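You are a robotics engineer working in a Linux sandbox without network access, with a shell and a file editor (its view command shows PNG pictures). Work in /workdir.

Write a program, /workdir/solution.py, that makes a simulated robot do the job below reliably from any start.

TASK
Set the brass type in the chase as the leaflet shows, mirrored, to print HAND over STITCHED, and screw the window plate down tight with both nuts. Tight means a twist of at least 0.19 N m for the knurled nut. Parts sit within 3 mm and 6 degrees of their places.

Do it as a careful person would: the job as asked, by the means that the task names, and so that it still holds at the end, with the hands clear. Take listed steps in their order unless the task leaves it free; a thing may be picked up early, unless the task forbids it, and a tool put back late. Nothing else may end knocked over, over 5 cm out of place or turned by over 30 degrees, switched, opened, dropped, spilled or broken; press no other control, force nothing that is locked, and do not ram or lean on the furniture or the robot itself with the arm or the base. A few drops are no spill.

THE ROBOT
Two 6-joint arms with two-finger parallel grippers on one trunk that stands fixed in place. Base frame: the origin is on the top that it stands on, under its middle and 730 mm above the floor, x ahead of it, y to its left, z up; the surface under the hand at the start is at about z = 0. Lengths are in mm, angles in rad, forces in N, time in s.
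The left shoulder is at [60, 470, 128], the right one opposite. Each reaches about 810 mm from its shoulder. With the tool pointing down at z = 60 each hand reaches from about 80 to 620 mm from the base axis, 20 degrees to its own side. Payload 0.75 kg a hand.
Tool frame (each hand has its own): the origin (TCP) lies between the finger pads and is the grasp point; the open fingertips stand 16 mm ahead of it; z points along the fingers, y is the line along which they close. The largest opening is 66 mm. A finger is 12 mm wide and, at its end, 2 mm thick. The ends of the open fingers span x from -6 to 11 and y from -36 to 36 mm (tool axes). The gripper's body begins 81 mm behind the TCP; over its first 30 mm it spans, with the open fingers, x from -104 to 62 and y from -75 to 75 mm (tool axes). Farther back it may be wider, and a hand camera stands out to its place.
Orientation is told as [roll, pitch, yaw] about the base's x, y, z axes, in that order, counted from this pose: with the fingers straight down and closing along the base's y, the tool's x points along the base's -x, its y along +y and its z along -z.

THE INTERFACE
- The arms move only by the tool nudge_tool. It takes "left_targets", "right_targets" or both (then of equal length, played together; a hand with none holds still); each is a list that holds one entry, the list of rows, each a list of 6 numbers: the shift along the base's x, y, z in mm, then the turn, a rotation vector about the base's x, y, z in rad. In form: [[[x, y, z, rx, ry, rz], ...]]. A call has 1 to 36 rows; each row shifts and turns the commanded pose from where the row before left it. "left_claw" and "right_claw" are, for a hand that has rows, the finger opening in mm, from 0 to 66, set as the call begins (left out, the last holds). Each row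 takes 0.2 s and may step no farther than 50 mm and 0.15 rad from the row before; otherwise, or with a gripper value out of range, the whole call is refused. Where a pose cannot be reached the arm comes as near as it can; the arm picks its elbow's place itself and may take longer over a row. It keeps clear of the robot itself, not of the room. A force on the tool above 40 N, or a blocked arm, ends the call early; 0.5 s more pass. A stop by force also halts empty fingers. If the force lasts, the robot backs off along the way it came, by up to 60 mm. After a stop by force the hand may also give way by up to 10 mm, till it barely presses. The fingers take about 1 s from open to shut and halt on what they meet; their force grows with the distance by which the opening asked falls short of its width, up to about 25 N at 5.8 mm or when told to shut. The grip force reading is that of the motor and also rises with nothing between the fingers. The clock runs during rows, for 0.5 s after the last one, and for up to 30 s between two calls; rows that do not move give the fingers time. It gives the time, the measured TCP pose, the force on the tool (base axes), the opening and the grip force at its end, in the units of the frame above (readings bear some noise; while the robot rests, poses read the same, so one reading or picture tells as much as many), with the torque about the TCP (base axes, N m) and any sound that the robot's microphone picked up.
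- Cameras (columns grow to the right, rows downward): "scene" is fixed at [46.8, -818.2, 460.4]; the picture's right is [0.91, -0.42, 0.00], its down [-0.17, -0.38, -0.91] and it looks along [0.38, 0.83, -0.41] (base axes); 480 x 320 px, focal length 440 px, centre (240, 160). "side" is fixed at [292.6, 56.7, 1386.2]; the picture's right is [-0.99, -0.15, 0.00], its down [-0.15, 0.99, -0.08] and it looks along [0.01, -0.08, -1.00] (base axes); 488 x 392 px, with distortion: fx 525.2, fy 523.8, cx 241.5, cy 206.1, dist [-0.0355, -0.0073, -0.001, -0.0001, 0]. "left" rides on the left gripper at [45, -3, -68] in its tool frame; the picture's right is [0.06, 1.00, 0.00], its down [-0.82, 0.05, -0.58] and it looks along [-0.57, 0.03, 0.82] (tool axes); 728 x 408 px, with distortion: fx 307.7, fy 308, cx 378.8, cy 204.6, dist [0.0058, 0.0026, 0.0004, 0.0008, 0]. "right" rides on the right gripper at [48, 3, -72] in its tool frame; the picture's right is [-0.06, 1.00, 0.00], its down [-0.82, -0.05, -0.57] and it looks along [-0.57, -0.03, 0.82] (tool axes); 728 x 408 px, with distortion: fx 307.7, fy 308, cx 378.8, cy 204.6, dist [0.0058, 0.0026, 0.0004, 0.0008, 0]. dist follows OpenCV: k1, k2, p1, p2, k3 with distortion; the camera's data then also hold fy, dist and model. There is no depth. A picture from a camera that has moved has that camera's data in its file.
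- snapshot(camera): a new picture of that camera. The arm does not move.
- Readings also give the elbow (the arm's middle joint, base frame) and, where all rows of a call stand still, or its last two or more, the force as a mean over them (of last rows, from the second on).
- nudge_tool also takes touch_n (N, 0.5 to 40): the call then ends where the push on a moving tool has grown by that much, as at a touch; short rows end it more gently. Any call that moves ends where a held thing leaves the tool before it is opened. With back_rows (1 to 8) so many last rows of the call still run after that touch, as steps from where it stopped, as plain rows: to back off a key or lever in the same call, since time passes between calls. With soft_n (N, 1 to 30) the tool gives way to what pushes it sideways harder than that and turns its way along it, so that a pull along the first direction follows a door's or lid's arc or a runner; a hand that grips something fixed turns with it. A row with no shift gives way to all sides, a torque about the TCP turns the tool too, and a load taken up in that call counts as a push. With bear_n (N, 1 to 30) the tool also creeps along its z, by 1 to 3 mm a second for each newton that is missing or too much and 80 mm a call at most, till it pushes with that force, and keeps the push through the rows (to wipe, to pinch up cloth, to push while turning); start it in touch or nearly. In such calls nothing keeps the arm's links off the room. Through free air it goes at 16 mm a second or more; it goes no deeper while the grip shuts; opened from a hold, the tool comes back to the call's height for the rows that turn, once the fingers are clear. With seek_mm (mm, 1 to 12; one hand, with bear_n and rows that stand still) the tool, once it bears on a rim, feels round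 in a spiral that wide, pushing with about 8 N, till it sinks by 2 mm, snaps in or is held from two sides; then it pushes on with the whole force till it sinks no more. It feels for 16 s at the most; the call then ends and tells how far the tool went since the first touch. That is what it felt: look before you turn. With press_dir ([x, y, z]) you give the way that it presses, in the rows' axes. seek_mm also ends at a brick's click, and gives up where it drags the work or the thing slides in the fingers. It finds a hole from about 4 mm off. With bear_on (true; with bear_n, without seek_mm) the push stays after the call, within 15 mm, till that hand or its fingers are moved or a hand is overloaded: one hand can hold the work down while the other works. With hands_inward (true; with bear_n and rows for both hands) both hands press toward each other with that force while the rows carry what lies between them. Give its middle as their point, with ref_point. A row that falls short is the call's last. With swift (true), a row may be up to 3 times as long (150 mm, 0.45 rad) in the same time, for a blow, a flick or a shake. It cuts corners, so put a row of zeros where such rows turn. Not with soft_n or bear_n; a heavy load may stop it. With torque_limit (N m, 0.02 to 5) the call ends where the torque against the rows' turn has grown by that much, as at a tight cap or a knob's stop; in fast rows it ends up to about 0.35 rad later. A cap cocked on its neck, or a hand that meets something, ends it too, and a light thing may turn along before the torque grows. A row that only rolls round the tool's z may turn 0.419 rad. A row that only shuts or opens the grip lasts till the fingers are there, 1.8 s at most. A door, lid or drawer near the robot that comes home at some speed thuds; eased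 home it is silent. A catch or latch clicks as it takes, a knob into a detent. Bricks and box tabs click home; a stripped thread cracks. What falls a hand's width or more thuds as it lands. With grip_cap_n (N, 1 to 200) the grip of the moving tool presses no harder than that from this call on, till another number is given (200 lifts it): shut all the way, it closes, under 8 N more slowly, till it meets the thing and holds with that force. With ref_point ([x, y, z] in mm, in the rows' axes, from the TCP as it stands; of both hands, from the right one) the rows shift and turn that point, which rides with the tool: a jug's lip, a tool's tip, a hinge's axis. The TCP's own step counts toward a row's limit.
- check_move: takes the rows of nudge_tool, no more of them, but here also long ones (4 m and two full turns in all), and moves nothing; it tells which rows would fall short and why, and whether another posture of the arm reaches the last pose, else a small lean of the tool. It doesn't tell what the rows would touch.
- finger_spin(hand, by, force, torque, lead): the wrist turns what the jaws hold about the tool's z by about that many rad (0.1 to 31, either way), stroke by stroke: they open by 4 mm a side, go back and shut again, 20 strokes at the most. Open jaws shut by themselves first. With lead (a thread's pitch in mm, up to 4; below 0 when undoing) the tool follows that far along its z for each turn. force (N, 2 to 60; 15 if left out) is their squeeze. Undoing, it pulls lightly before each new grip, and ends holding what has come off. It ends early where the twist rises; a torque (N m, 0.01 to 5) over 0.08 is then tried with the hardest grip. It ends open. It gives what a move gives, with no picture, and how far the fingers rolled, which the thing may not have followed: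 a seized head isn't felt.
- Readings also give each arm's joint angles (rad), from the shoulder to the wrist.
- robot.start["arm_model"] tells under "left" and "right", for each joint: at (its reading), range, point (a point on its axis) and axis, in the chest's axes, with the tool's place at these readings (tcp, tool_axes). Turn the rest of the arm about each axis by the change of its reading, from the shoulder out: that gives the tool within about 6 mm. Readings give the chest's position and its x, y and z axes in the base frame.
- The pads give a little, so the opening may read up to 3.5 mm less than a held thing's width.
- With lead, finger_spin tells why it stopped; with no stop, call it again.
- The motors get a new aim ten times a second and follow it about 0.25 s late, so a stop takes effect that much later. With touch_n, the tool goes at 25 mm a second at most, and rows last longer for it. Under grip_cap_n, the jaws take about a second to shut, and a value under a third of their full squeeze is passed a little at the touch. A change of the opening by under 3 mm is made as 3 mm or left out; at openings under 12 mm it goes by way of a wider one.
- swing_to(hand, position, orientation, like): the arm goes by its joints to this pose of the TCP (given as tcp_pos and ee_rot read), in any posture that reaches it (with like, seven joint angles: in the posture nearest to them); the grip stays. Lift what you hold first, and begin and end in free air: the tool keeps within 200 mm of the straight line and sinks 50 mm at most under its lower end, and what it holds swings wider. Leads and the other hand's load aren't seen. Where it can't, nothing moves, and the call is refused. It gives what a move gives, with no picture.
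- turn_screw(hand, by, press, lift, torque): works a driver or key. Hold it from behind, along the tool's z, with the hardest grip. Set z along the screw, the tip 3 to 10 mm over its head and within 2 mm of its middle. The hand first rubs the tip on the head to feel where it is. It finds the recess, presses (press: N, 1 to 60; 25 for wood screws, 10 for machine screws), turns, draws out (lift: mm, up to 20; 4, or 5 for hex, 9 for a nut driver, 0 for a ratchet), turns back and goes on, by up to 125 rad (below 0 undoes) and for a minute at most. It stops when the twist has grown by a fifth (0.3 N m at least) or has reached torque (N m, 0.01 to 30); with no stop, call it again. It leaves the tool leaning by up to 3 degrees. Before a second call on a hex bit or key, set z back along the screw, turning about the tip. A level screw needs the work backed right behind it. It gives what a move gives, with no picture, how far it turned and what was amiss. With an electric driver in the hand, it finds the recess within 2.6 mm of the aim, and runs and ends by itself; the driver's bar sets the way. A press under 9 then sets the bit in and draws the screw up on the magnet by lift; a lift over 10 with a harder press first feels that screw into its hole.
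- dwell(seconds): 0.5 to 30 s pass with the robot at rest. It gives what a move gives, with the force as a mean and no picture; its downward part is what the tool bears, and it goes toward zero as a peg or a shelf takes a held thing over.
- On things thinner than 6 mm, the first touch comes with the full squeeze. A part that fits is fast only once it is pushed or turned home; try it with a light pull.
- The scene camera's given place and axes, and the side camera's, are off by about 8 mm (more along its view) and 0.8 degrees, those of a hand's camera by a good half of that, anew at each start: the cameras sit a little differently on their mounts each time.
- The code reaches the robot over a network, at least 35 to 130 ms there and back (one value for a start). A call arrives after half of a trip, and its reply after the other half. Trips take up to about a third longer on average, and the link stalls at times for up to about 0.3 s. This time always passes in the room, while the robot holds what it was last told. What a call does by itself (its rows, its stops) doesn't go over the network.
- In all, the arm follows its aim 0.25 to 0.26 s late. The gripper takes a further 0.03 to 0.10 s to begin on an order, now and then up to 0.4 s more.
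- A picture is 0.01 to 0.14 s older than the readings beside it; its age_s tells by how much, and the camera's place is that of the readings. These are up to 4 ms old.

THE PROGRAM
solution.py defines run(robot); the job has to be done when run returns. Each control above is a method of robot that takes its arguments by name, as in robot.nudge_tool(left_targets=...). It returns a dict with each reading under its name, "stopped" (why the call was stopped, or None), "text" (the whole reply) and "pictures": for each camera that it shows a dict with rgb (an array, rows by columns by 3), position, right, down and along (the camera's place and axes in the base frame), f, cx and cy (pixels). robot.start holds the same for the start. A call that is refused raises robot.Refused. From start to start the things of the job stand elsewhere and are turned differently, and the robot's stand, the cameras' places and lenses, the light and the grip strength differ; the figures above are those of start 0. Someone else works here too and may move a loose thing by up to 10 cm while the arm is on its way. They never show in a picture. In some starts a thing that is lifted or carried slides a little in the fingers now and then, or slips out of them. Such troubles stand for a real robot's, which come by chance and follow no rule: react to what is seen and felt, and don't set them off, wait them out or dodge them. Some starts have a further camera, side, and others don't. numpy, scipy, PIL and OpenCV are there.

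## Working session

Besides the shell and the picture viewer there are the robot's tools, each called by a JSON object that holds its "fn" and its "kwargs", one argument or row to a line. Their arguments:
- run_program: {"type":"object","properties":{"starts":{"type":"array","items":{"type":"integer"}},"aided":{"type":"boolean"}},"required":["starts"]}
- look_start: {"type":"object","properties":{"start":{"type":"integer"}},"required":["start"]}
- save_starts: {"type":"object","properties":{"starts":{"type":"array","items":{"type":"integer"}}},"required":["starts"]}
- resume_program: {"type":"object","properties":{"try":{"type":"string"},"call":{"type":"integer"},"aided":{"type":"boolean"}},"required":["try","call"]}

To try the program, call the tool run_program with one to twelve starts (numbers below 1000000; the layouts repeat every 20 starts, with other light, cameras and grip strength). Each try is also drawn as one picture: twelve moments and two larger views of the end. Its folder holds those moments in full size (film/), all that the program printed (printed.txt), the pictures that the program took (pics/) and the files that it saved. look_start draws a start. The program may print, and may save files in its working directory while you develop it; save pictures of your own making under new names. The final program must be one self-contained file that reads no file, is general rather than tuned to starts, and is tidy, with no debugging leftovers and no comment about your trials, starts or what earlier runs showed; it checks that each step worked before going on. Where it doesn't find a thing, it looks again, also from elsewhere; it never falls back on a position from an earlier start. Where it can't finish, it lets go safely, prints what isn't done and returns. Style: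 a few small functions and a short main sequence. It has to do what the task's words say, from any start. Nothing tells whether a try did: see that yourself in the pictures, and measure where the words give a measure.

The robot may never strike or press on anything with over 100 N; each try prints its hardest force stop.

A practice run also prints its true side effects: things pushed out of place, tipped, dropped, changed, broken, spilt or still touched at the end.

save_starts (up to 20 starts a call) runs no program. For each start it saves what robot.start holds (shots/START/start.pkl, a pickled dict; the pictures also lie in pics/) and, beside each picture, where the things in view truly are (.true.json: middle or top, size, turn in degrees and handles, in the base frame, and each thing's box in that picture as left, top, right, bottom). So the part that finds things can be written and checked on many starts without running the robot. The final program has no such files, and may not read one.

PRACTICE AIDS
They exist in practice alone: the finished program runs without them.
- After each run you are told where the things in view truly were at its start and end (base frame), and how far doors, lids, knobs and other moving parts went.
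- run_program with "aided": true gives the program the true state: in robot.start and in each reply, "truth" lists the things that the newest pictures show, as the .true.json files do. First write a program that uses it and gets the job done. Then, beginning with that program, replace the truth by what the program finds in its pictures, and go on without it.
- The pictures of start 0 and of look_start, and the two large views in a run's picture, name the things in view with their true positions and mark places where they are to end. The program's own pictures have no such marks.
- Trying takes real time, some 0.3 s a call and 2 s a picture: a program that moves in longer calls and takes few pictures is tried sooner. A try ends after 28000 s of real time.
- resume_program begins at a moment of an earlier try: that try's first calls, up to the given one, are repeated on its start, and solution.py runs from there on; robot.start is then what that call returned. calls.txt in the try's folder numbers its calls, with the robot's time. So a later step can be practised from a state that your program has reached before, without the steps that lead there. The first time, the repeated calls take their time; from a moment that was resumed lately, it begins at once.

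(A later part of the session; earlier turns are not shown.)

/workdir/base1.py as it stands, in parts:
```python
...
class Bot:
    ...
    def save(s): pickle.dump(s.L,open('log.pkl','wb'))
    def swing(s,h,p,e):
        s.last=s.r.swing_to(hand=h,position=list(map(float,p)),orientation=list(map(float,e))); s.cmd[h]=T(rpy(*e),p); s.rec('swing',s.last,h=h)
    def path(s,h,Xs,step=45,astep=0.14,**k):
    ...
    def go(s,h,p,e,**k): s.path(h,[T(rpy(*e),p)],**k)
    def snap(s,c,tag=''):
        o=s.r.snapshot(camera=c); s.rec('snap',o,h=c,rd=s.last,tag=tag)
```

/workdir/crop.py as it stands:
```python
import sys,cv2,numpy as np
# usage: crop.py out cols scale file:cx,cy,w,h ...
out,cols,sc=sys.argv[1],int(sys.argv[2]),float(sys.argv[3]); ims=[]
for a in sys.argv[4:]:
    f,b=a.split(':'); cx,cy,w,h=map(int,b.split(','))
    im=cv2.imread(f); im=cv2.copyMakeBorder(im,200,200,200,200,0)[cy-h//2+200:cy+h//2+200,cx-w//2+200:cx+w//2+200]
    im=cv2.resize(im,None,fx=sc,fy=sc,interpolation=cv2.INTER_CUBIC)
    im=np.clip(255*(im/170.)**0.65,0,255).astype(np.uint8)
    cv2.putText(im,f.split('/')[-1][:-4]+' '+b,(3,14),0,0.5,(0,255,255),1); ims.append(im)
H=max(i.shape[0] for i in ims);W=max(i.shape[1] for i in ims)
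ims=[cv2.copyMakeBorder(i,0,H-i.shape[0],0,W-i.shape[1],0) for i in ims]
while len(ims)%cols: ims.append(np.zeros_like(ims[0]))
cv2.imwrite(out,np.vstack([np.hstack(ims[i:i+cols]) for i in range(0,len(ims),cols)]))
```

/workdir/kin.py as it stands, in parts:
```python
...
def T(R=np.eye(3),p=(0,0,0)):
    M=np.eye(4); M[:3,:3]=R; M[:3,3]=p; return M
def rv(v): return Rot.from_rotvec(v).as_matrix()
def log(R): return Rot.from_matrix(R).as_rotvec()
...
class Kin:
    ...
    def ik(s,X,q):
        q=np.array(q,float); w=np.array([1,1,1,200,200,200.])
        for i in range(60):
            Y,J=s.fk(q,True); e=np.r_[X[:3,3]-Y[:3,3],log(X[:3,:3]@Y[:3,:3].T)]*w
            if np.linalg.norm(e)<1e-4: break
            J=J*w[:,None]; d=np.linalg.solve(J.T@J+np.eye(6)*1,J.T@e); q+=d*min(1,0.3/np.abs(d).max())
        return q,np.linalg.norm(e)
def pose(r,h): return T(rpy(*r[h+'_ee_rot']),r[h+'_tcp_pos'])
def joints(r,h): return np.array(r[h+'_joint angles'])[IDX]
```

View /workdir/view/a.png

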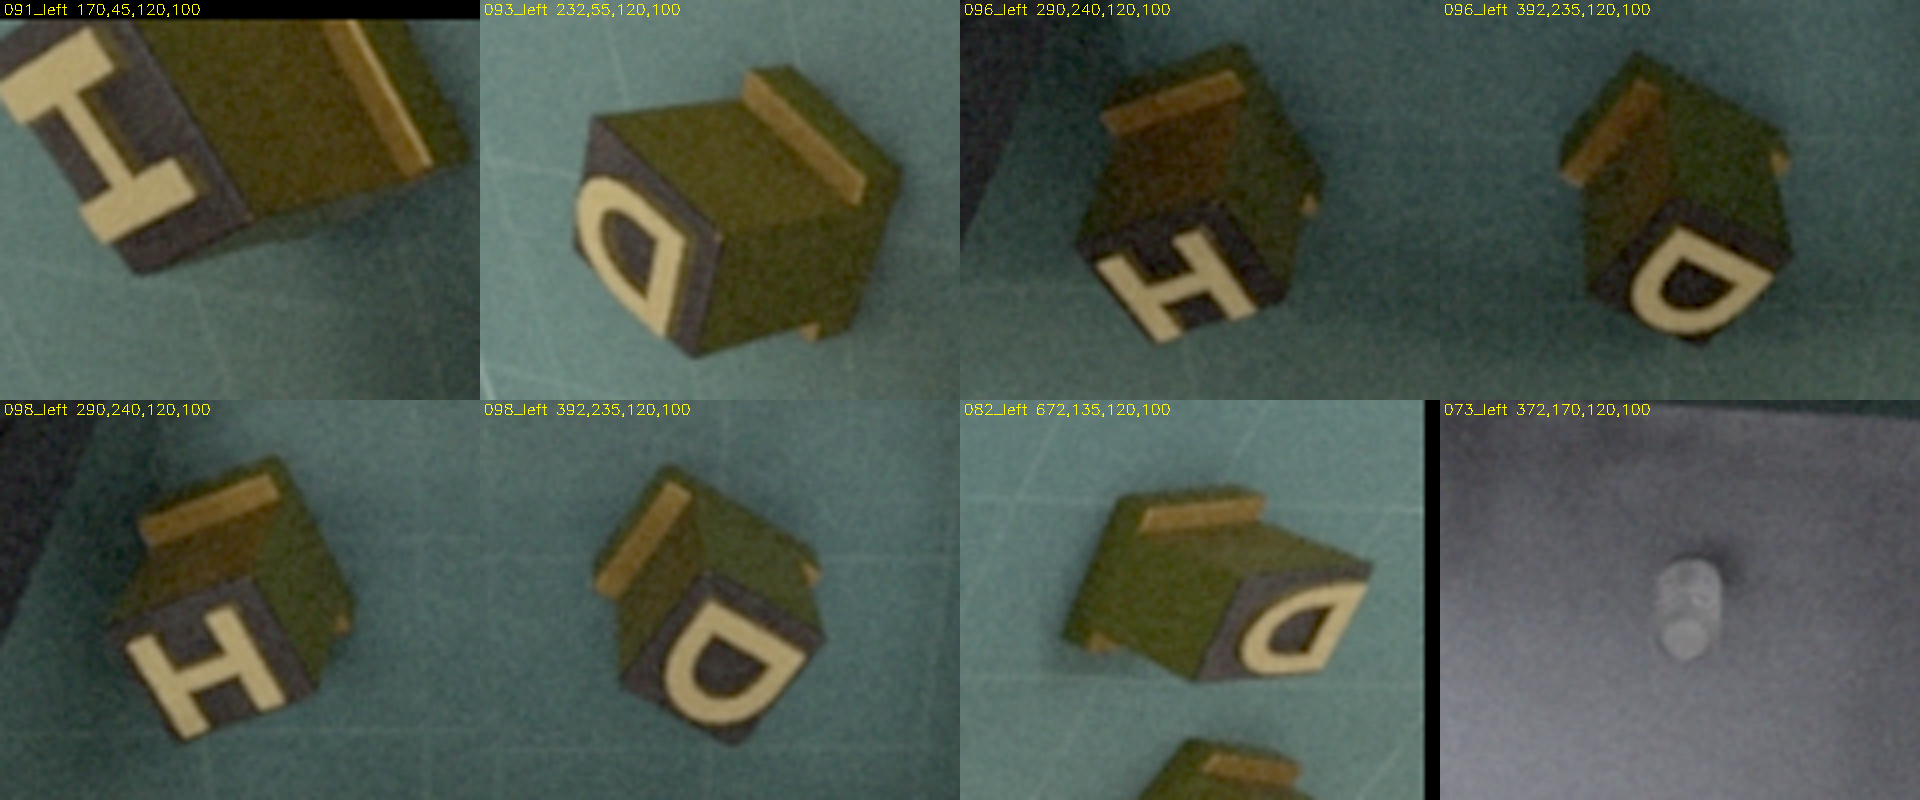

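View /workdir/view/b.png

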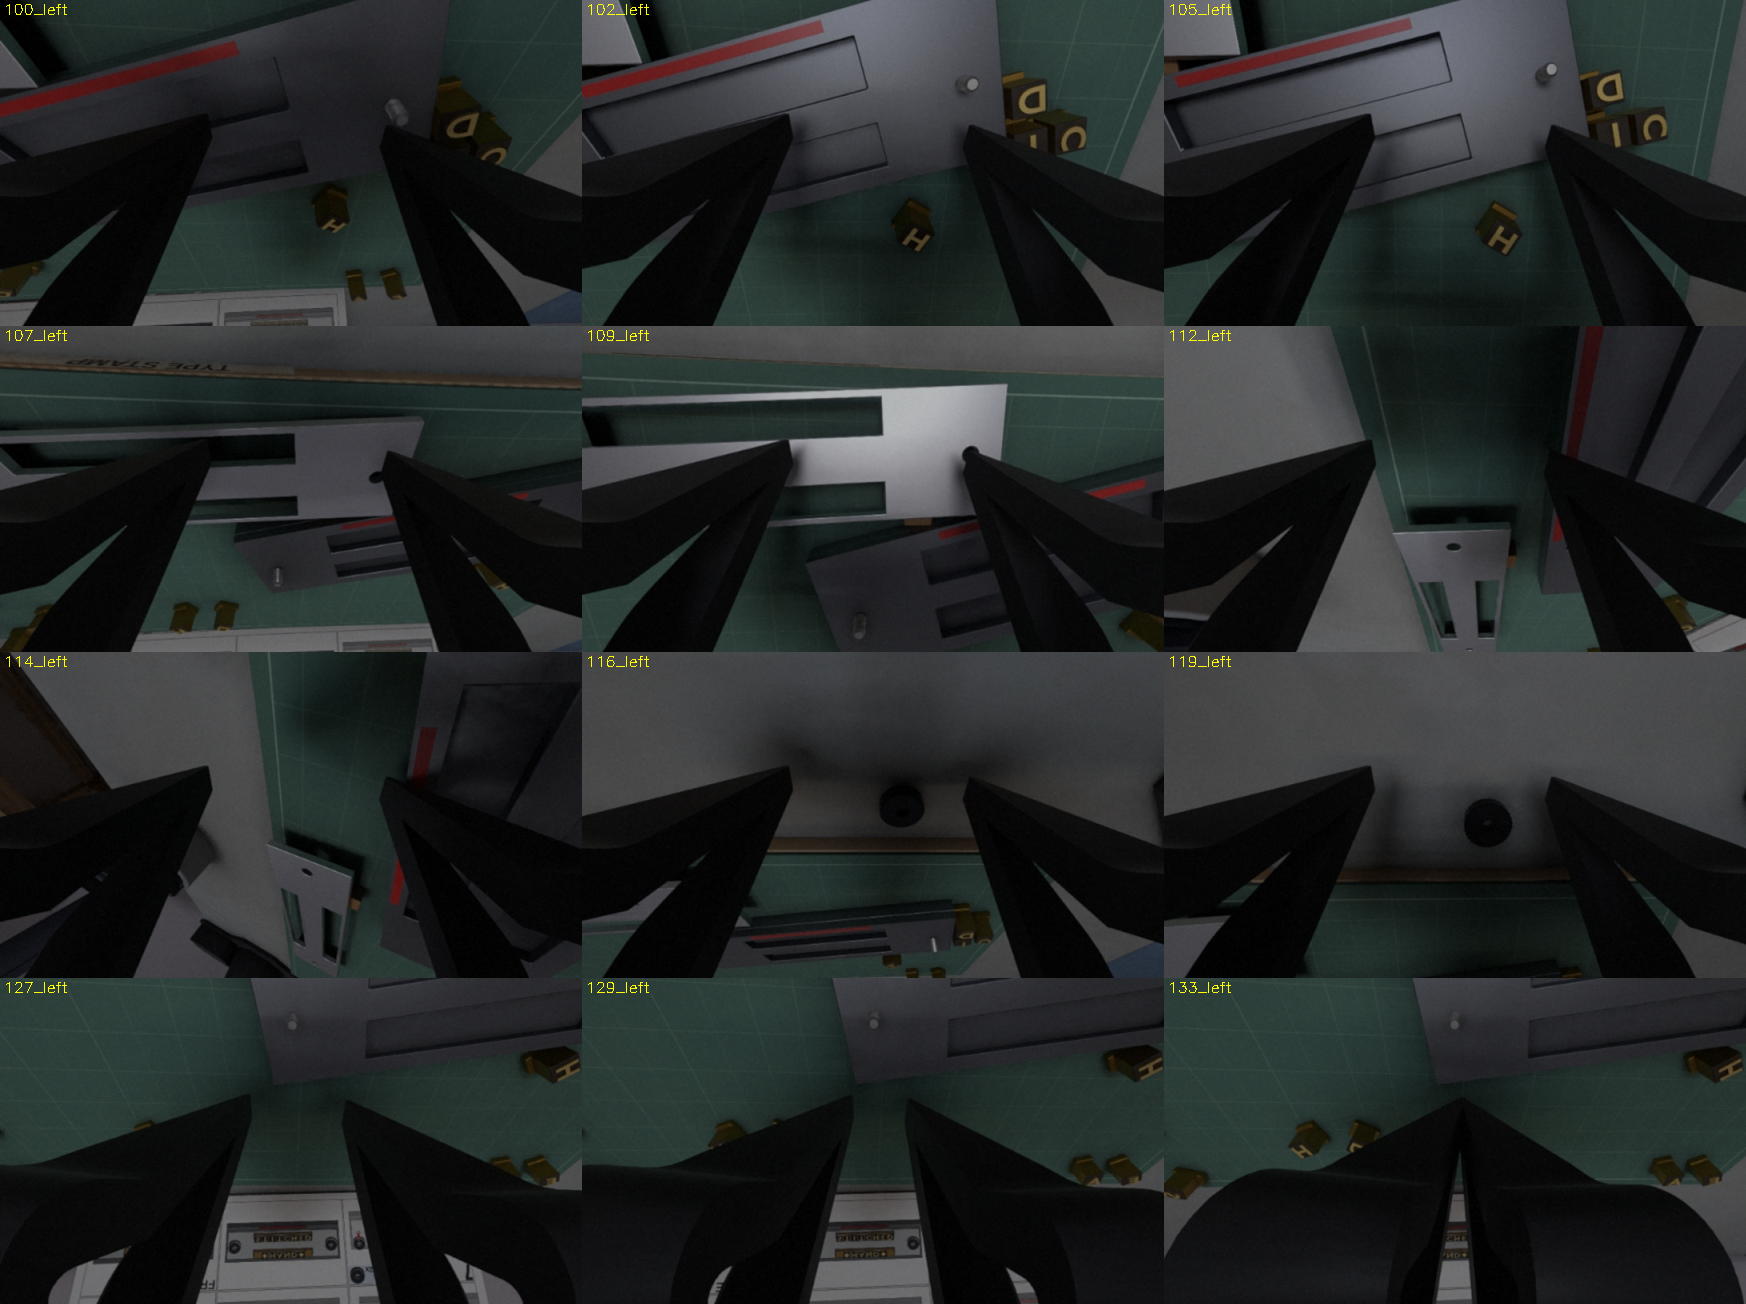

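```bash
cd /workdir
cat > vis0.py <<'E'
import numpy as np, cv2, pickle
from kin import *
np.set_printoptions(precision=2,suppress=True,linewidth=190)
class View:
    def __init__(s,pic):
        s.K=np.array([[pic['f'],0,pic['cx']],[0,pic.get('fy',pic['f']),pic['cy']],[0,0,1]])
        s.rgb=cv2.undistort(pic['rgb'],s.K,np.array(pic.get('dist',[0]*5),float))
        s.C=T(Rot.from_matrix(np.array([pic['right'],pic['down'],pic['along']]).T).as_matrix(),pic['position'])
        f=cv2.GaussianBlur(s.rgb.astype(np.float32),(0,0),0.7); R,G,B=f[...,0],f[...,1],f[...,2]; Y=f.mean(2)
        s.ch={'lum':np.log(Y+6),'green':(G-(R+B)/2)/(Y+10)*3,'red':(R-(G+B)/2)/(Y+10),'gold':((R+G)/2-B)/(Y+10)*1.5}
        s.Y=Y
    def proj(s,P,M):  # M: object in camera
        Q=P@M[:3,:3].T+M[:3,3]; return Q[...,:2]/Q[...,2:]*np.diag(s.K)[:2]+s.K[:2,2]
def samp(img,uv): return cv2.remap(img,uv[...,0].astype(np.float32),uv[...,1].astype(np.float32),cv2.INTER_LINEAR,borderMode=cv2.BORDER_REPLICATE)
def measure(v,M,P,D,N,ch,rng,mask=None):
    """P points, D tangents, N 3d normals pointing to where channel is higher"""
    Q=P@M[:3,:3].T+M[:3,3]
    uv=v.proj(P,M); t=v.proj(P+D*0.1,M)-uv; t/=np.linalg.norm(t,axis=1)[:,None]; n=np.c_[-t[:,1],t[:,0]]
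    n*=np.sign(((v.proj(P+N*0.1,M)-uv)*n).sum(1))[:,None]
    o=np.arange(-rng-1,rng+1.01,0.5); prof=np.zeros((len(P),len(o)))
    for c in set(ch):
        i=ch==c
        prof[i]=np.mean([samp(v.ch[c],uv[i,None]+n[i,None]*o[:,None]+t[i,None]*a) for a in(-2,-1,0,1,2)],0)
    g=prof[:,3:]-prof[:,:-3]; oo=(o[3:]+o[:-3])/2
    k=np.clip(np.argmax(g*(1-0.3*(oo/(rng+1))**2),1),1,g.shape[1]-2); r=np.arange(len(P))
    a,b,c=g[r,k-1],g[r,k],g[r,k+1]; off=oo[k]+0.25*np.clip((a-c)/np.minimum(a-2*b+c,-1e-9),-2,2)
    tg=uv+n*off[:,None]; H,W=v.Y.shape
    ok=(Q[:,2]>20)&(b>0.05)&(tg[:,0]>4)&(tg[:,0]<W-5)&(tg[:,1]>4)&(tg[:,1]<H-5)
    if mask is not None:
        for x in(uv,tg): ok&=samp(mask,x[None])[0]==0
    return tg,n,ok,b
def seg(a,b,nrm,ch,step=2.5,trim=1.5):
    a,b=np.array(a,float),np.array(b,float); L=np.linalg.norm(b-a); k=max(2,int(L/step)); d=(b-a)/L
    return [(a+d*u,d,np.array(nrm,float),ch) for u in np.linspace(trim,L-trim,k)]
def rect(x0,x1,y0,y1,z,ch,sgn,**k):
    return seg((x0,y0,z),(x1,y0,z),(0,-sgn,0),ch,**k)+seg((x0,y1,z),(x1,y1,z),(0,sgn,0),ch,**k)+seg((x0,y0,z),(x0,y1,z),(-sgn,0,0),ch,**k)+seg((x1,y0,z),(x1,y1,z),(sgn,0,0),ch,**k)
def pack(E): return [np.array(x) for x in zip(*E)]
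def dM(M,x): return M@T(rv(x[3:]),x[:3])
def fit(v,M,E,mask,ranges=(14,10,6,4,3,2)):
    from scipy.optimize import least_squares
    P,D,N,ch=E
    for rng in ranges:
        tg,n,ok,b=measure(v,M,P,D,N,ch,rng,mask)
        f=lambda x:np.r_[((v.proj(P[ok],dM(M,x))-tg[ok])*n[ok]).sum(1),x[:3]*0.02,x[3:]*5]
        r=least_squares(f,np.zeros(6),loss='cauchy',f_scale=max(0.4,rng/5),x_scale=[1,1,1,.01,.01,.01]); M=dM(M,r.x)
    res=((v.proj(P,M)-tg)*n).sum(1)
    return M,tg,n,ok,res
def rectify(v,M,x0,x1,y0,y1,z,s):
    X,Y=np.meshgrid(np.arange(x0,x1,1/s),np.arange(y1,y0,-1/s)); P=np.dstack([X,Y,np.full_like(X,z)])
    return samp(v.rgb,v.proj(P,M))
def show(im): return np.clip(255*(im[...,::-1]/170.)**0.65,0,255).astype(np.uint8)
E
cat > g1.py <<'E'
from vis0 import *
L=pickle.load(open('runs/005_start1/log.pkl','rb'))
S=[(i,l) for i,l in enumerate(L) if l['kind']=='snap']
V={i:View(l['o']['pictures']['left']) for i,l in S}
mx=np.percentile([V[i].Y for i,l in S if l['tag'] in('view','ramp')],92,axis=0); mask=cv2.dilate((mx<33).astype(np.uint8),np.ones((7,7)))
cv2.imwrite('view/mask.png',mask*255); np.save('mask1.npy',mask)
# chase frame: x along the row to the right (seen with stripe near), y away from the stripe, z up, origin top centre
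E=pack(rect(-117.5,117.5,-38,38,0,'green',1)+rect(-50,50,-36,-31,0,'red',-1))
W=T(rv([0,0,-np.pi/2]),[300,-4,30]); out=[];Ms={}
for i,l in S:
    if l['tag']!='view' or i>87: continue
    v=V[i]; M0=np.linalg.inv(v.C)@W; best=None
    for dz in(0,10):
      for dx in(-10,0,10):
        for dy in (-10,0,10):
            M,tg,n,ok,res=fit(v,dM(M0,np.array([dx,dy,dz,0,0,0.])),E,mask,(16,10,6,3)); sc=(ok&(abs(res)<1)).sum()
            if best is None or sc>best[0]: best=sc,M,ok.sum()
    M=best[1]; Ms[i]=M; Ct=W@np.linalg.inv(M)
    print(i,best[0],best[2],Ct[:3,3]-v.C[:3,3],np.degrees(log(Ct[:3,:3]@v.C[:3,:3].T)))
    out.append(show(rectify(v,M,-125,125,-45,45,0,3)))
pickle.dump(Ms,open('Ms.pkl','wb'))
cv2.imwrite('view/a.png',np.hstack([np.vstack(out[:6]),np.vstack(out[6:12])]))
E
python3 g1.py
```

```text
65 194 282 [ 4.94  1.85 -6.32] [-0.04  0.06 -0.4 ]
67 193 278 [ 5.74  4.3  -6.49] [-0.27  0.33 -0.51]
69 164 219 [ 7.77  3.7  -6.01] [ 0.06  0.65 -0.57]
71 199 281 [ 5.29  4.32 -6.26] [ 0.24 -0.05 -0.79]
73 193 240 [19.45  1.55 19.15] [ 0.82  8.3  -0.93]
75 160 200 [50.93  7.01  7.88] [ 0.05 16.81 -1.  ]
77 136 172 [63.41 13.64 -5.21] [ 0.21 24.21 -1.19]
79 179 248 [ 0.82  0.82 -8.47] [ 1.55  0.91 -0.98]
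81 151 204 [ 3.87  2.47 -8.27] [ 1.47  1.03 -0.15]
83 135 163 [ 5.58 -0.89 -8.24] [1.58 0.86 0.31]
85 64 67 [-53.67  -5.59 -68.55] [  1.25 -45.73   4.39]
87 78 81 [-5.18 12.12 -4.89] [-0.89  0.23  1.63]
```

View /workdir/view/a.png

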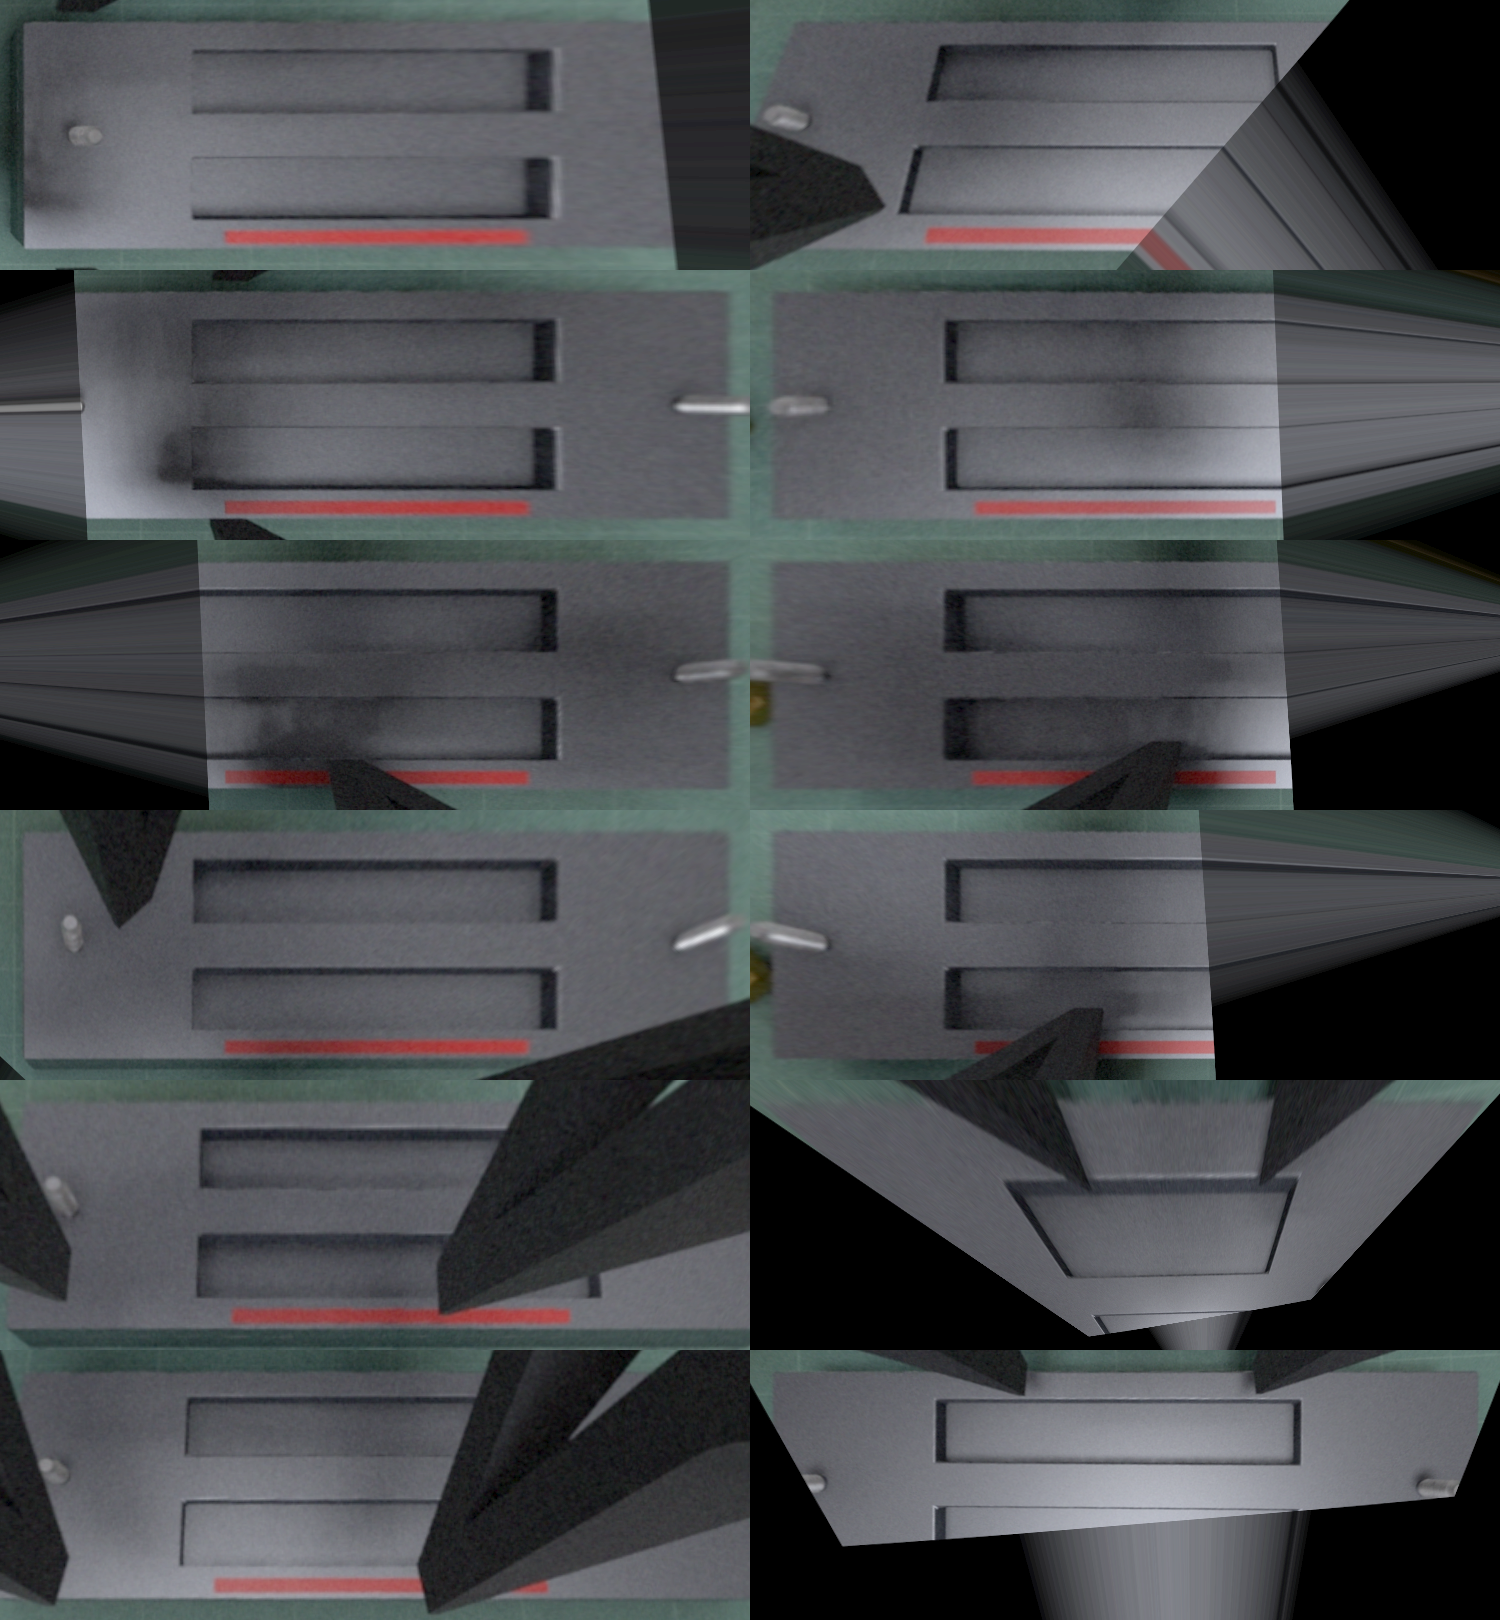

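```bash
cd /workdir; cat > g2.py <<'E'
from vis0 import *
from scipy.optimize import least_squares
L=pickle.load(open('runs/005_start1/log.pkl','rb')); mask=np.load('mask1.npy')
S=[(i,l) for i,l in enumerate(L) if l['kind']=='snap' and i<88]
V={i:View(l['o']['pictures']['left']) for i,l in S}
names='W a yi yo sx s0 s1 depth f'.split(); p=np.array([38,60.7,7.7,28.3,50.3,-36.2,-31.6,5.5,1.0])
def model(p,cam):
    W,a,yi,yo,sx,s0,s1,d=p[:8]
    n=lambda L:dict(step=L)
    def sg(a_,b_,nr,ch,k): 
        a_,b_=np.array(a_,float),np.array(b_,float); dd=(b_-a_)/np.linalg.norm(b_-a_)
        return [(a_+(b_-a_)*u,dd,np.array(nr,float),ch) for u in np.linspace(0.06,0.94,k)]
    def rc(x0,x1,y0,y1,z,ch,s,kx,ky): return sg((x0,y0,z),(x1,y0,z),(0,-s,0),ch,kx)+sg((x0,y1,z),(x1,y1,z),(0,s,0),ch,kx)+sg((x0,y0,z),(x0,y1,z),(-s,0,0),ch,ky)+sg((x1,y0,z),(x1,y1,z),(s,0,0),ch,ky)
    E=rc(-117.5,117.5,-W,W,0,'green',1,60,25)+rc(-sx,sx,s0,s1,0,'red',-1,30,2)+rc(-a,a,yi,yo,0,'lum',1,35,8)+rc(-a,a,-yo,-yi,0,'lum',1,35,8)
    for y0,y1 in((yi,yo),(-yo,-yi)):
        s=-np.sign(cam[0]); E+=sg((s*a,y0+2,-d),(s*a,y1-2,-d),(-s,0,0),'lum',6)
    return pack(E)
Wm=T(rv([0,0,-np.pi/2]),[300,-4,30]); Ms={}; cams={}
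for i,l in S:
    v=V[i]; M0=np.linalg.inv(v.C)@Wm; best=None; cams[i]=np.linalg.inv(M0)[:3,3]; E=model(p,cams[i])
    for dx in(-4,4):
        for dy in (-8,-2):
            M,tg,n,ok,res=fit(v,dM(M0,np.array([dx,dy,7,0,0,0.])),E,mask,(12,8,5,3,2)); sc=(ok&(abs(res)<0.7)).sum()
            if best is None or sc>best[0]: best=sc,M,ok.sum()
    Ms[i]=best[1]
ids=list(Ms)
for it in range(3):
    obs={i:measure(V[i],Ms[i],*model(p,cams[i]),1.5,mask) for i in ids}
    def f(x):
        r=[]
        for j,i in enumerate(ids):
            tg,n,ok,b=obs[i]; P=model(x[:9],cams[i])[0][ok]; c=V[i].K[:2,2]
            r.append(((((V[i].proj(P,dM(Ms[i],x[9+6*j:15+6*j]))-c)*x[8]+c)-tg[ok])*n[ok]).sum(1))
        return np.concatenate(r)
    from scipy.sparse import lil_matrix
    ns=[obs[i][2].sum() for i in ids]; sp=lil_matrix((sum(ns),9+6*len(ids))); o=0
    for j,k in enumerate(ns): sp[o:o+k,:9]=1; sp[o:o+k,9+6*j:15+6*j]=1; o+=k
    r=least_squares(f,np.r_[p,np.zeros(6*len(ids))],loss='cauchy',f_scale=0.3,x_scale='jac',jac_sparsity=sp,max_nfev=12)
    p=r.x[:9]; print(dict(zip(names,p.round(3))),np.median(abs(r.fun)))
    for j,i in enumerate(ids): Ms[i]=dM(Ms[i],r.x[9+6*j:15+6*j])
for i in ids:
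    v=V[i];Ct=Wm@np.linalg.inv(Ms[i]); print(i,obs[i][2].sum(),Ct[:3,3]-v.C[:3,3],np.degrees(log(Ct[:3,:3]@v.C[:3,:3].T)))
pickle.dump(Ms,open('Ms.pkl','wb'))
E
time python3 g2.py
```

```text
{'W': np.float64(37.954), 'a': np.float64(60.523), 'yi': np.float64(7.045), 'yo': np.float64(28.389), 'sx': np.float64(50.101), 's0': np.float64(-36.141), 's1': np.float64(-32.076), 'depth': np.float64(4.427), 'f': np.float64(1.0)} 0.24753037266207437
{'W': np.float64(37.958), 'a': np.float64(60.433), 'yi': np.float64(7.021), 'yo': np.float64(28.409), 'sx': np.float64(49.898), 's0': np.float64(-36.143), 's1': np.float64(-32.07), 'depth': np.float64(4.341), 'f': np.float64(1.0)} 0.23497175699946649
{'W': np.float64(37.962), 'a': np.float64(60.39), 'yi': np.float64(7.018), 'yo': np.float64(28.413), 'sx': np.float64(49.819), 's0': np.float64(-36.148), 's1': np.float64(-32.074), 'depth': np.float64(4.344), 'f': np.float64(1.0)} 0.23383496572311385
7 393 [ 5.05  2.06 -6.95] [-0.27  0.08 -0.71]
12 372 [ 5.22  2.26 -6.73] [-0.34  0.18 -0.68]
17 351 [ 5.94  2.73 -6.19] [-0.23  0.5  -0.68]
22 367 [ 5.63  2.41 -5.63] [-0.16  0.61 -0.45]
27 385 [ 5.46  2.04 -6.87] [-0.24  0.38 -0.69]
32 392 [ 4.93  1.65 -7.3 ] [-0.35  0.29 -0.64]
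37 392 [ 5.54  2.06 -7.7 ] [-0.4   0.43 -0.64]
42 378 [ 2.5   3.88 -7.5 ] [-0.59 -0.68 -0.55]
47 356 [ 3.04  3.65 -8.09] [-0.61 -0.44 -0.51]
52 376 [ 3.79  3.94 -8.06] [-0.68 -0.32 -0.57]
57 393 [ 5.09  1.64 -7.76] [-0.36  0.21 -0.65]
62 393 [ 5.17  1.75 -7.37] [-0.3   0.16 -0.64]
65 374 [ 4.99  2.53 -6.99] [-0.49  0.04 -0.54]
67 381 [ 4.91  3.16 -6.37] [-0.16 -0.06 -0.6 ]
69 302 [ 7.53  3.3  -5.88] [ 0.14  0.61 -0.56]
71 372 [ 4.73  3.9  -5.91] [ 0.38 -0.18 -0.8 ]
73 296 [ 2.57  4.82 -5.82] [ 0.85 -0.1  -0.84]
75 243 [-1.67 -5.09 -7.4 ] [ 0.16 -1.45 -0.99]
77 289 [ 1.4   3.97 -6.49] [ 1.09  0.49 -0.81]
79 334 [ 0.34  2.29 -7.77] [ 1.18  0.74 -0.96]
81 290 [ 3.48  2.63 -8.42] [ 1.51  0.89 -0.18]
83 227 [ 4.54  0.42 -8.47] [1.31 0.3  0.23]
85 163 [-4.36  4.49 -5.83] [ 0.57 -0.2   2.2 ]
87 72 [32.78 -4.47 23.83] [-0.45  7.97  2.17]
real	0m18.555s
user	0m18.550s
sys	0m0.236s
```

```bash
cd /workdir; python3 - <<'E'
from vis0 import *
L=pickle.load(open('runs/005_start1/log.pkl','rb')); st=L[0]['o']; k=Kin(st,'left')
import matplotlib
E
python3 - <<'E'
import sys; sys.path.insert(0,'/workdir')
from vis0 import *
np.set_printoptions(precision=1)
L=pickle.load(open('/workdir/runs/005_start1/log.pkl','rb')); st=L[0]['o']; k=Kin(st,'left')
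q0=joints(L[2]['o'],'left')
for i,l in enumerate(L[:64]):
    if l['kind'] in('move','swing','dwell') and l['h']=='left':
        o=l['o']; qm=joints(o,'left'); qc,e=k.ik(l['cmd']['left'],qm); qp,e=k.ik(pose(o,'left'),qm)
        if i<32 or i>58: print(i,'qc',(qc-q0)*1000,'q',(qm-q0)*1000,'q(pose)-q',(qp-qm)*1000, 'right',joints(o,'right')*1000)
for i,l in enumerate(L):
    if l['kind']=='snap' and i in (95,97,103,105): print(i,[(t['name'],t['centre'],t['size'],t.get('foot_top_z'),t['yaw']) for t in l['o']['truth'] if 'block' not in t['name']], len(l['o']['truth']))
E
```

```text
2 qc [ 3.3 -3.9  1.   1.7 -2.8 -6.4] q [0. 0. 0. 0. 0. 0.] q(pose)-q [ 0.7 -0.2  0.9 -0.1  0.8  2.2] right [ 463. -269. 1974.    3. 1464.  461.]
3 qc [ 7.3  0.1 -3.   9.7  5.2  1.6] q [4. 5. 2. 7. 2. 0.] q(pose)-q [ 0.6  0.  -1.  -0.3  1.9  0.9] right [ 463. -269. 1974.    3. 1464.  461.]
4 qc [11.3  4.1 -7.  17.7 13.2  9.6] q [ 9.  7.  2. 12.  9.  4.] q(pose)-q [ 0.4  0.5  0.2  1.9  0.9 -1.5] right [ 463. -269. 1974.    3. 1464.  461.]
5 qc [ 15.3   8.1 -11.   25.7  21.2  17.6] q [14. 12.  0. 21. 19. 16.] q(pose)-q [ 0.4  1.4  0.3  1.3  1.5 -0.7] right [ 463. -269. 1974.    3. 1464.  461.]
6 qc [ 19.3  12.1 -15.   33.7  29.2  25.6] q [18. 16. -2. 28. 26. 27.] q(pose)-q [-0.1  0.3  0.6  1.3  2.2 -0.2] right [ 463. -271. 1976.    3. 1464.  461.]
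8 qc [ 23.3  16.1 -19.   41.7  37.2  33.6] q [21. 23. -7. 37. 33. 28.] q(pose)-q [ 0.8 -2.1  1.5 -0.6  0.7 -0.3] right [ 463. -271. 1976.    3. 1464.  461.]
9 qc [ 27.3  20.1 -23.   49.7  45.2  41.6] q [ 25.  25. -10.  46.  40.  39.] q(pose)-q [ 0.  -2.5  2.3 -0.4 -0.6 -0.3] right [ 463. -271. 1976.    3. 1464.  461.]
10 qc [ 31.3  24.1 -27.   57.7  53.2  49.6] q [ 28.  26. -12.  54.  46.  49.] q(pose)-q [ 0.8  0.9 -0.6  1.2  0.2 -0.8] right [ 463. -271. 1976.    3. 1464.  461.]
11 qc [ 35.3  28.1 -31.   65.7  61.2  57.6] q [ 32.  31. -15.  63.  53.  51.] q(pose)-q [ 0.9 -0.5  0.9 -0.8 -0.1  0.7] right [ 463. -271. 1976.    3. 1463.  461.]
13 qc [ 39.3  32.1 -35.   73.7  69.2  65.6] q [ 37.  38. -24.  72.  63.  63.] q(pose)-q [ 0.6  0.5 -1.1 -1.5  2.2  2. ] right [ 463. -271. 1976.    3. 1463.  461.]
14 qc [ 43.3  36.1 -39.   81.7  77.2  73.6] q [ 39.  38. -26.  79.  68.  65.] q(pose)-q [-0.1  0.1  1.5  0.2  0.   0.2] right [ 463. -272. 1976.    3. 1463.  461.]
15 qc [ 47.3  40.1 -43.   89.7  85.2  81.6] q [ 44.  44. -29.  86.  82.  79.] q(pose)-q [ 0.4  1.2 -3.  -0.3  2.3  0.4] right [ 463. -272. 1977.    3. 1463.  461.]
16 qc [ 51.3  44.1 -47.   97.7  93.2  89.6] q [ 48.  47. -33.  93.  88.  82.] q(pose)-q [ 0.2  1.2  0.2 -0.9 -0.1  0.8] right [ 463. -272. 1977.    3. 1463.  461.]
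18 qc [ 47.3  40.1 -43.   89.7  85.2  81.6] q [ 48.  49. -35.  89.  89.  82.] q(pose)-q [ 0.2 -0.8  1.1 -0.6  0.7  0.5] right [ 463. -272. 1977.    3. 1463.  461.]
19 qc [ 43.3  36.1 -39.   81.7  77.2  73.6] q [ 46.  49. -35.  86.  84.  79.] q(pose)-q [-0.6 -0.6  0.8 -0.8  0.3 -0.5] right [ 463. -272. 1977.    3. 1463.  461.]
20 qc [ 39.3  32.1 -35.   73.7  69.2  65.6] q [ 42.  49. -35.  74.  81.  68.] q(pose)-q [-0.1 -1.   1.6  0.  -1.   0.2] right [ 463. -272. 1977.    3. 1463.  461.]
21 qc [ 35.3  28.1 -31.   65.7  61.2  57.6] q [ 37.  49. -33.  70.  68.  60.] q(pose)-q [-0.9 -0.7  0.3 -0.6  1.  -2. ] right [ 463. -272. 1977.    3. 1463.  461.]
23 qc [ 31.3  24.1 -27.   57.7  53.2  49.6] q [ 34.  49. -28.  56.  60.  55.] q(pose)-q [-0.9 -0.2 -0.8 -0.1  1.7 -1.3] right [ 463. -272. 1977.    3. 1463.  461.]
24 qc [ 27.3  20.1 -23.   49.7  45.2  41.6] q [ 28.  49. -26.  54.  53.  42.] q(pose)-q [ 1.4 -1.4  0.4 -0.3 -1.2  0.6] right [ 463. -274. 1977.    3. 1463.  461.]
25 qc [ 23.3  16.1 -19.   41.7  37.2  33.6] q [ 23.  49. -21.  46.  40.  39.] q(pose)-q [ 1.  -0.3 -0.1 -0.7  2.3 -0.8] right [ 463. -274. 1977.    3. 1463.  461.]
26 qc [ 19.3  12.1 -15.   33.7  29.2  25.6] q [ 21.  49. -17.  35.  37.  28.] q(pose)-q [-0.4  0.1 -2.3  1.4  1.5  1. ] right [ 463. -274. 1977.    3. 1463.  461.]
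28 qc [ 15.3   8.1 -11.   25.7  21.2  17.6] q [ 16.  47. -15.  28.  28.  16.] q(pose)-q [ 0.1  1.  -0.8 -0.9  0.5  0.7] right [ 463. -274. 1977.    3. 1463.  461.]
29 qc [11.3  4.1 -7.  17.7 13.2  9.6] q [ 13.  47. -14.  19.  19.  14.] q(pose)-q [-0.6  0.   0.6  0.9  2.1  0. ] right [ 463. -274. 1977.    3. 1463.  461.]
30 qc [ 7.3  0.1 -3.   9.7  5.2  1.6] q [  9.  47. -10.  12.  14.   4.] q(pose)-q [ 0.2 -0.7  0.7 -1.2  0.4  0.3] right [ 463. -274. 1977.    3. 1463.  461.]
31 qc [ 3.3 -3.9  1.   1.7 -2.8 -6.4] q [ 4. 44. -5.  7.  4. -8.] q(pose)-q [-0.7 -0.5  0.9  1.4 -1.1 -1.3] right [ 463. -274. 1977.    3. 1463.  461.]
59 qc [ -4.7 -11.9   9.  -14.3 -18.8 -22.4] q [-10.  -5.  25. -17. -24. -29.] q(pose)-q [ 1.5 -1.5 -0.9 -0.1  0.   0.4] right [ 461. -278. 1979.    3. 1461.  459.]
60 qc [ -0.7  -7.9   5.   -6.3 -10.8 -14.4] q [ -7.  -3.  21.  -8. -15. -21.] q(pose)-q [-0.1 -1.3  0.7  0.9 -1.6 -1.2] right [ 461. -278. 1979.    3. 1461.  459.]
61 qc [ 3.3 -3.9  1.   1.7 -2.8 -6.4] q [ -1.   2.  12.   0.  -5. -10.] q(pose)-q [-0.9 -0.4  0.3  0.6  1.1 -0.4] right [ 461. -278. 1979.    3. 1461.  459.]
63 qc [ 3.3 -3.9  1.   1.7 -2.8 -6.4] q [ -1.   4.   9.   0.  -3. -10.] q(pose)-q [-0.  -1.  -0.1  0.6  1.   0.4] right [ 461. -279. 1979.    3. 1461.  459.]
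95 [('type chase', [247.0, 144.0, 29.0], [235.0, 76.0, 28.0], [15.0, 43.0], -74.0)] 16
97 [('type chase', [247.0, 144.0, 29.0], [235.0, 76.0, 28.0], [15.0, 43.0], -74.0)] 16
103 [('type chase', [266.0, 163.0, 29.0], [235.0, 76.0, 28.0], [15.0, 43.0], -80.0)] 16
105 [('type chase', [266.0, 163.0, 29.0], [235.0, 76.0, 28.0], [15.0, 43.0], -80.0)] 16Traceback (most recent call last):
  File "<stdin>", line 3, in <module>
ModuleNotFoundError: No module named 'matplotlib'
```

```bash
cd /workdir
cat kin.py base1.py > solution.py; cat >> solution.py <<'E'
def run(robot):
    b=Bot(robot); P=np.pi
    things=[t for t in robot.start['truth'] if 'block' in t['name']]
    b.swing('right',[250,-380,220],[0,0,0]); b.swing('left',[250,380,220],[0,0,0])
    for h,s in(('left',1),('right',-1)):
        for x,y in[(120,310),(120,120),(230,70),(340,90),(350,310),(230,310)]:
            b.go(h,[x,s*y,170],[0,0.1,0]); b.snap(h,'survey')
        for t in sorted(things,key=lambda t:t['centre'][1]*-s):
            c=np.array(t['centre'])
            if c[1]*s<0: continue
            sh=np.array([60,470*s]); d=c[:2]-sh; yaw=np.arctan2(d[1],d[0]); u=d/np.linalg.norm(d)
            p=c[:2]+u*10
            if np.linalg.norm(p-sh)>560: p=sh+u*560
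            b.go(h,[p[0],p[1],95],[0,0,yaw]); b.snap(h,t['name'])
        b.go(h,[200,s*250,150],[0,0,0])
        b.go(h,[110,s*200,130],[0,0.6,0])
        for op in (66,40,18):
            b.path(h,[b.cmd[h]]*4,**{h+'_claw':op}); b.snap(h,'op%d'%op)
        b.go(h,[250,s*380,220],[0,0,0],**{h+'_claw':66})
    b.save()
E
```

```text
(no output)
```

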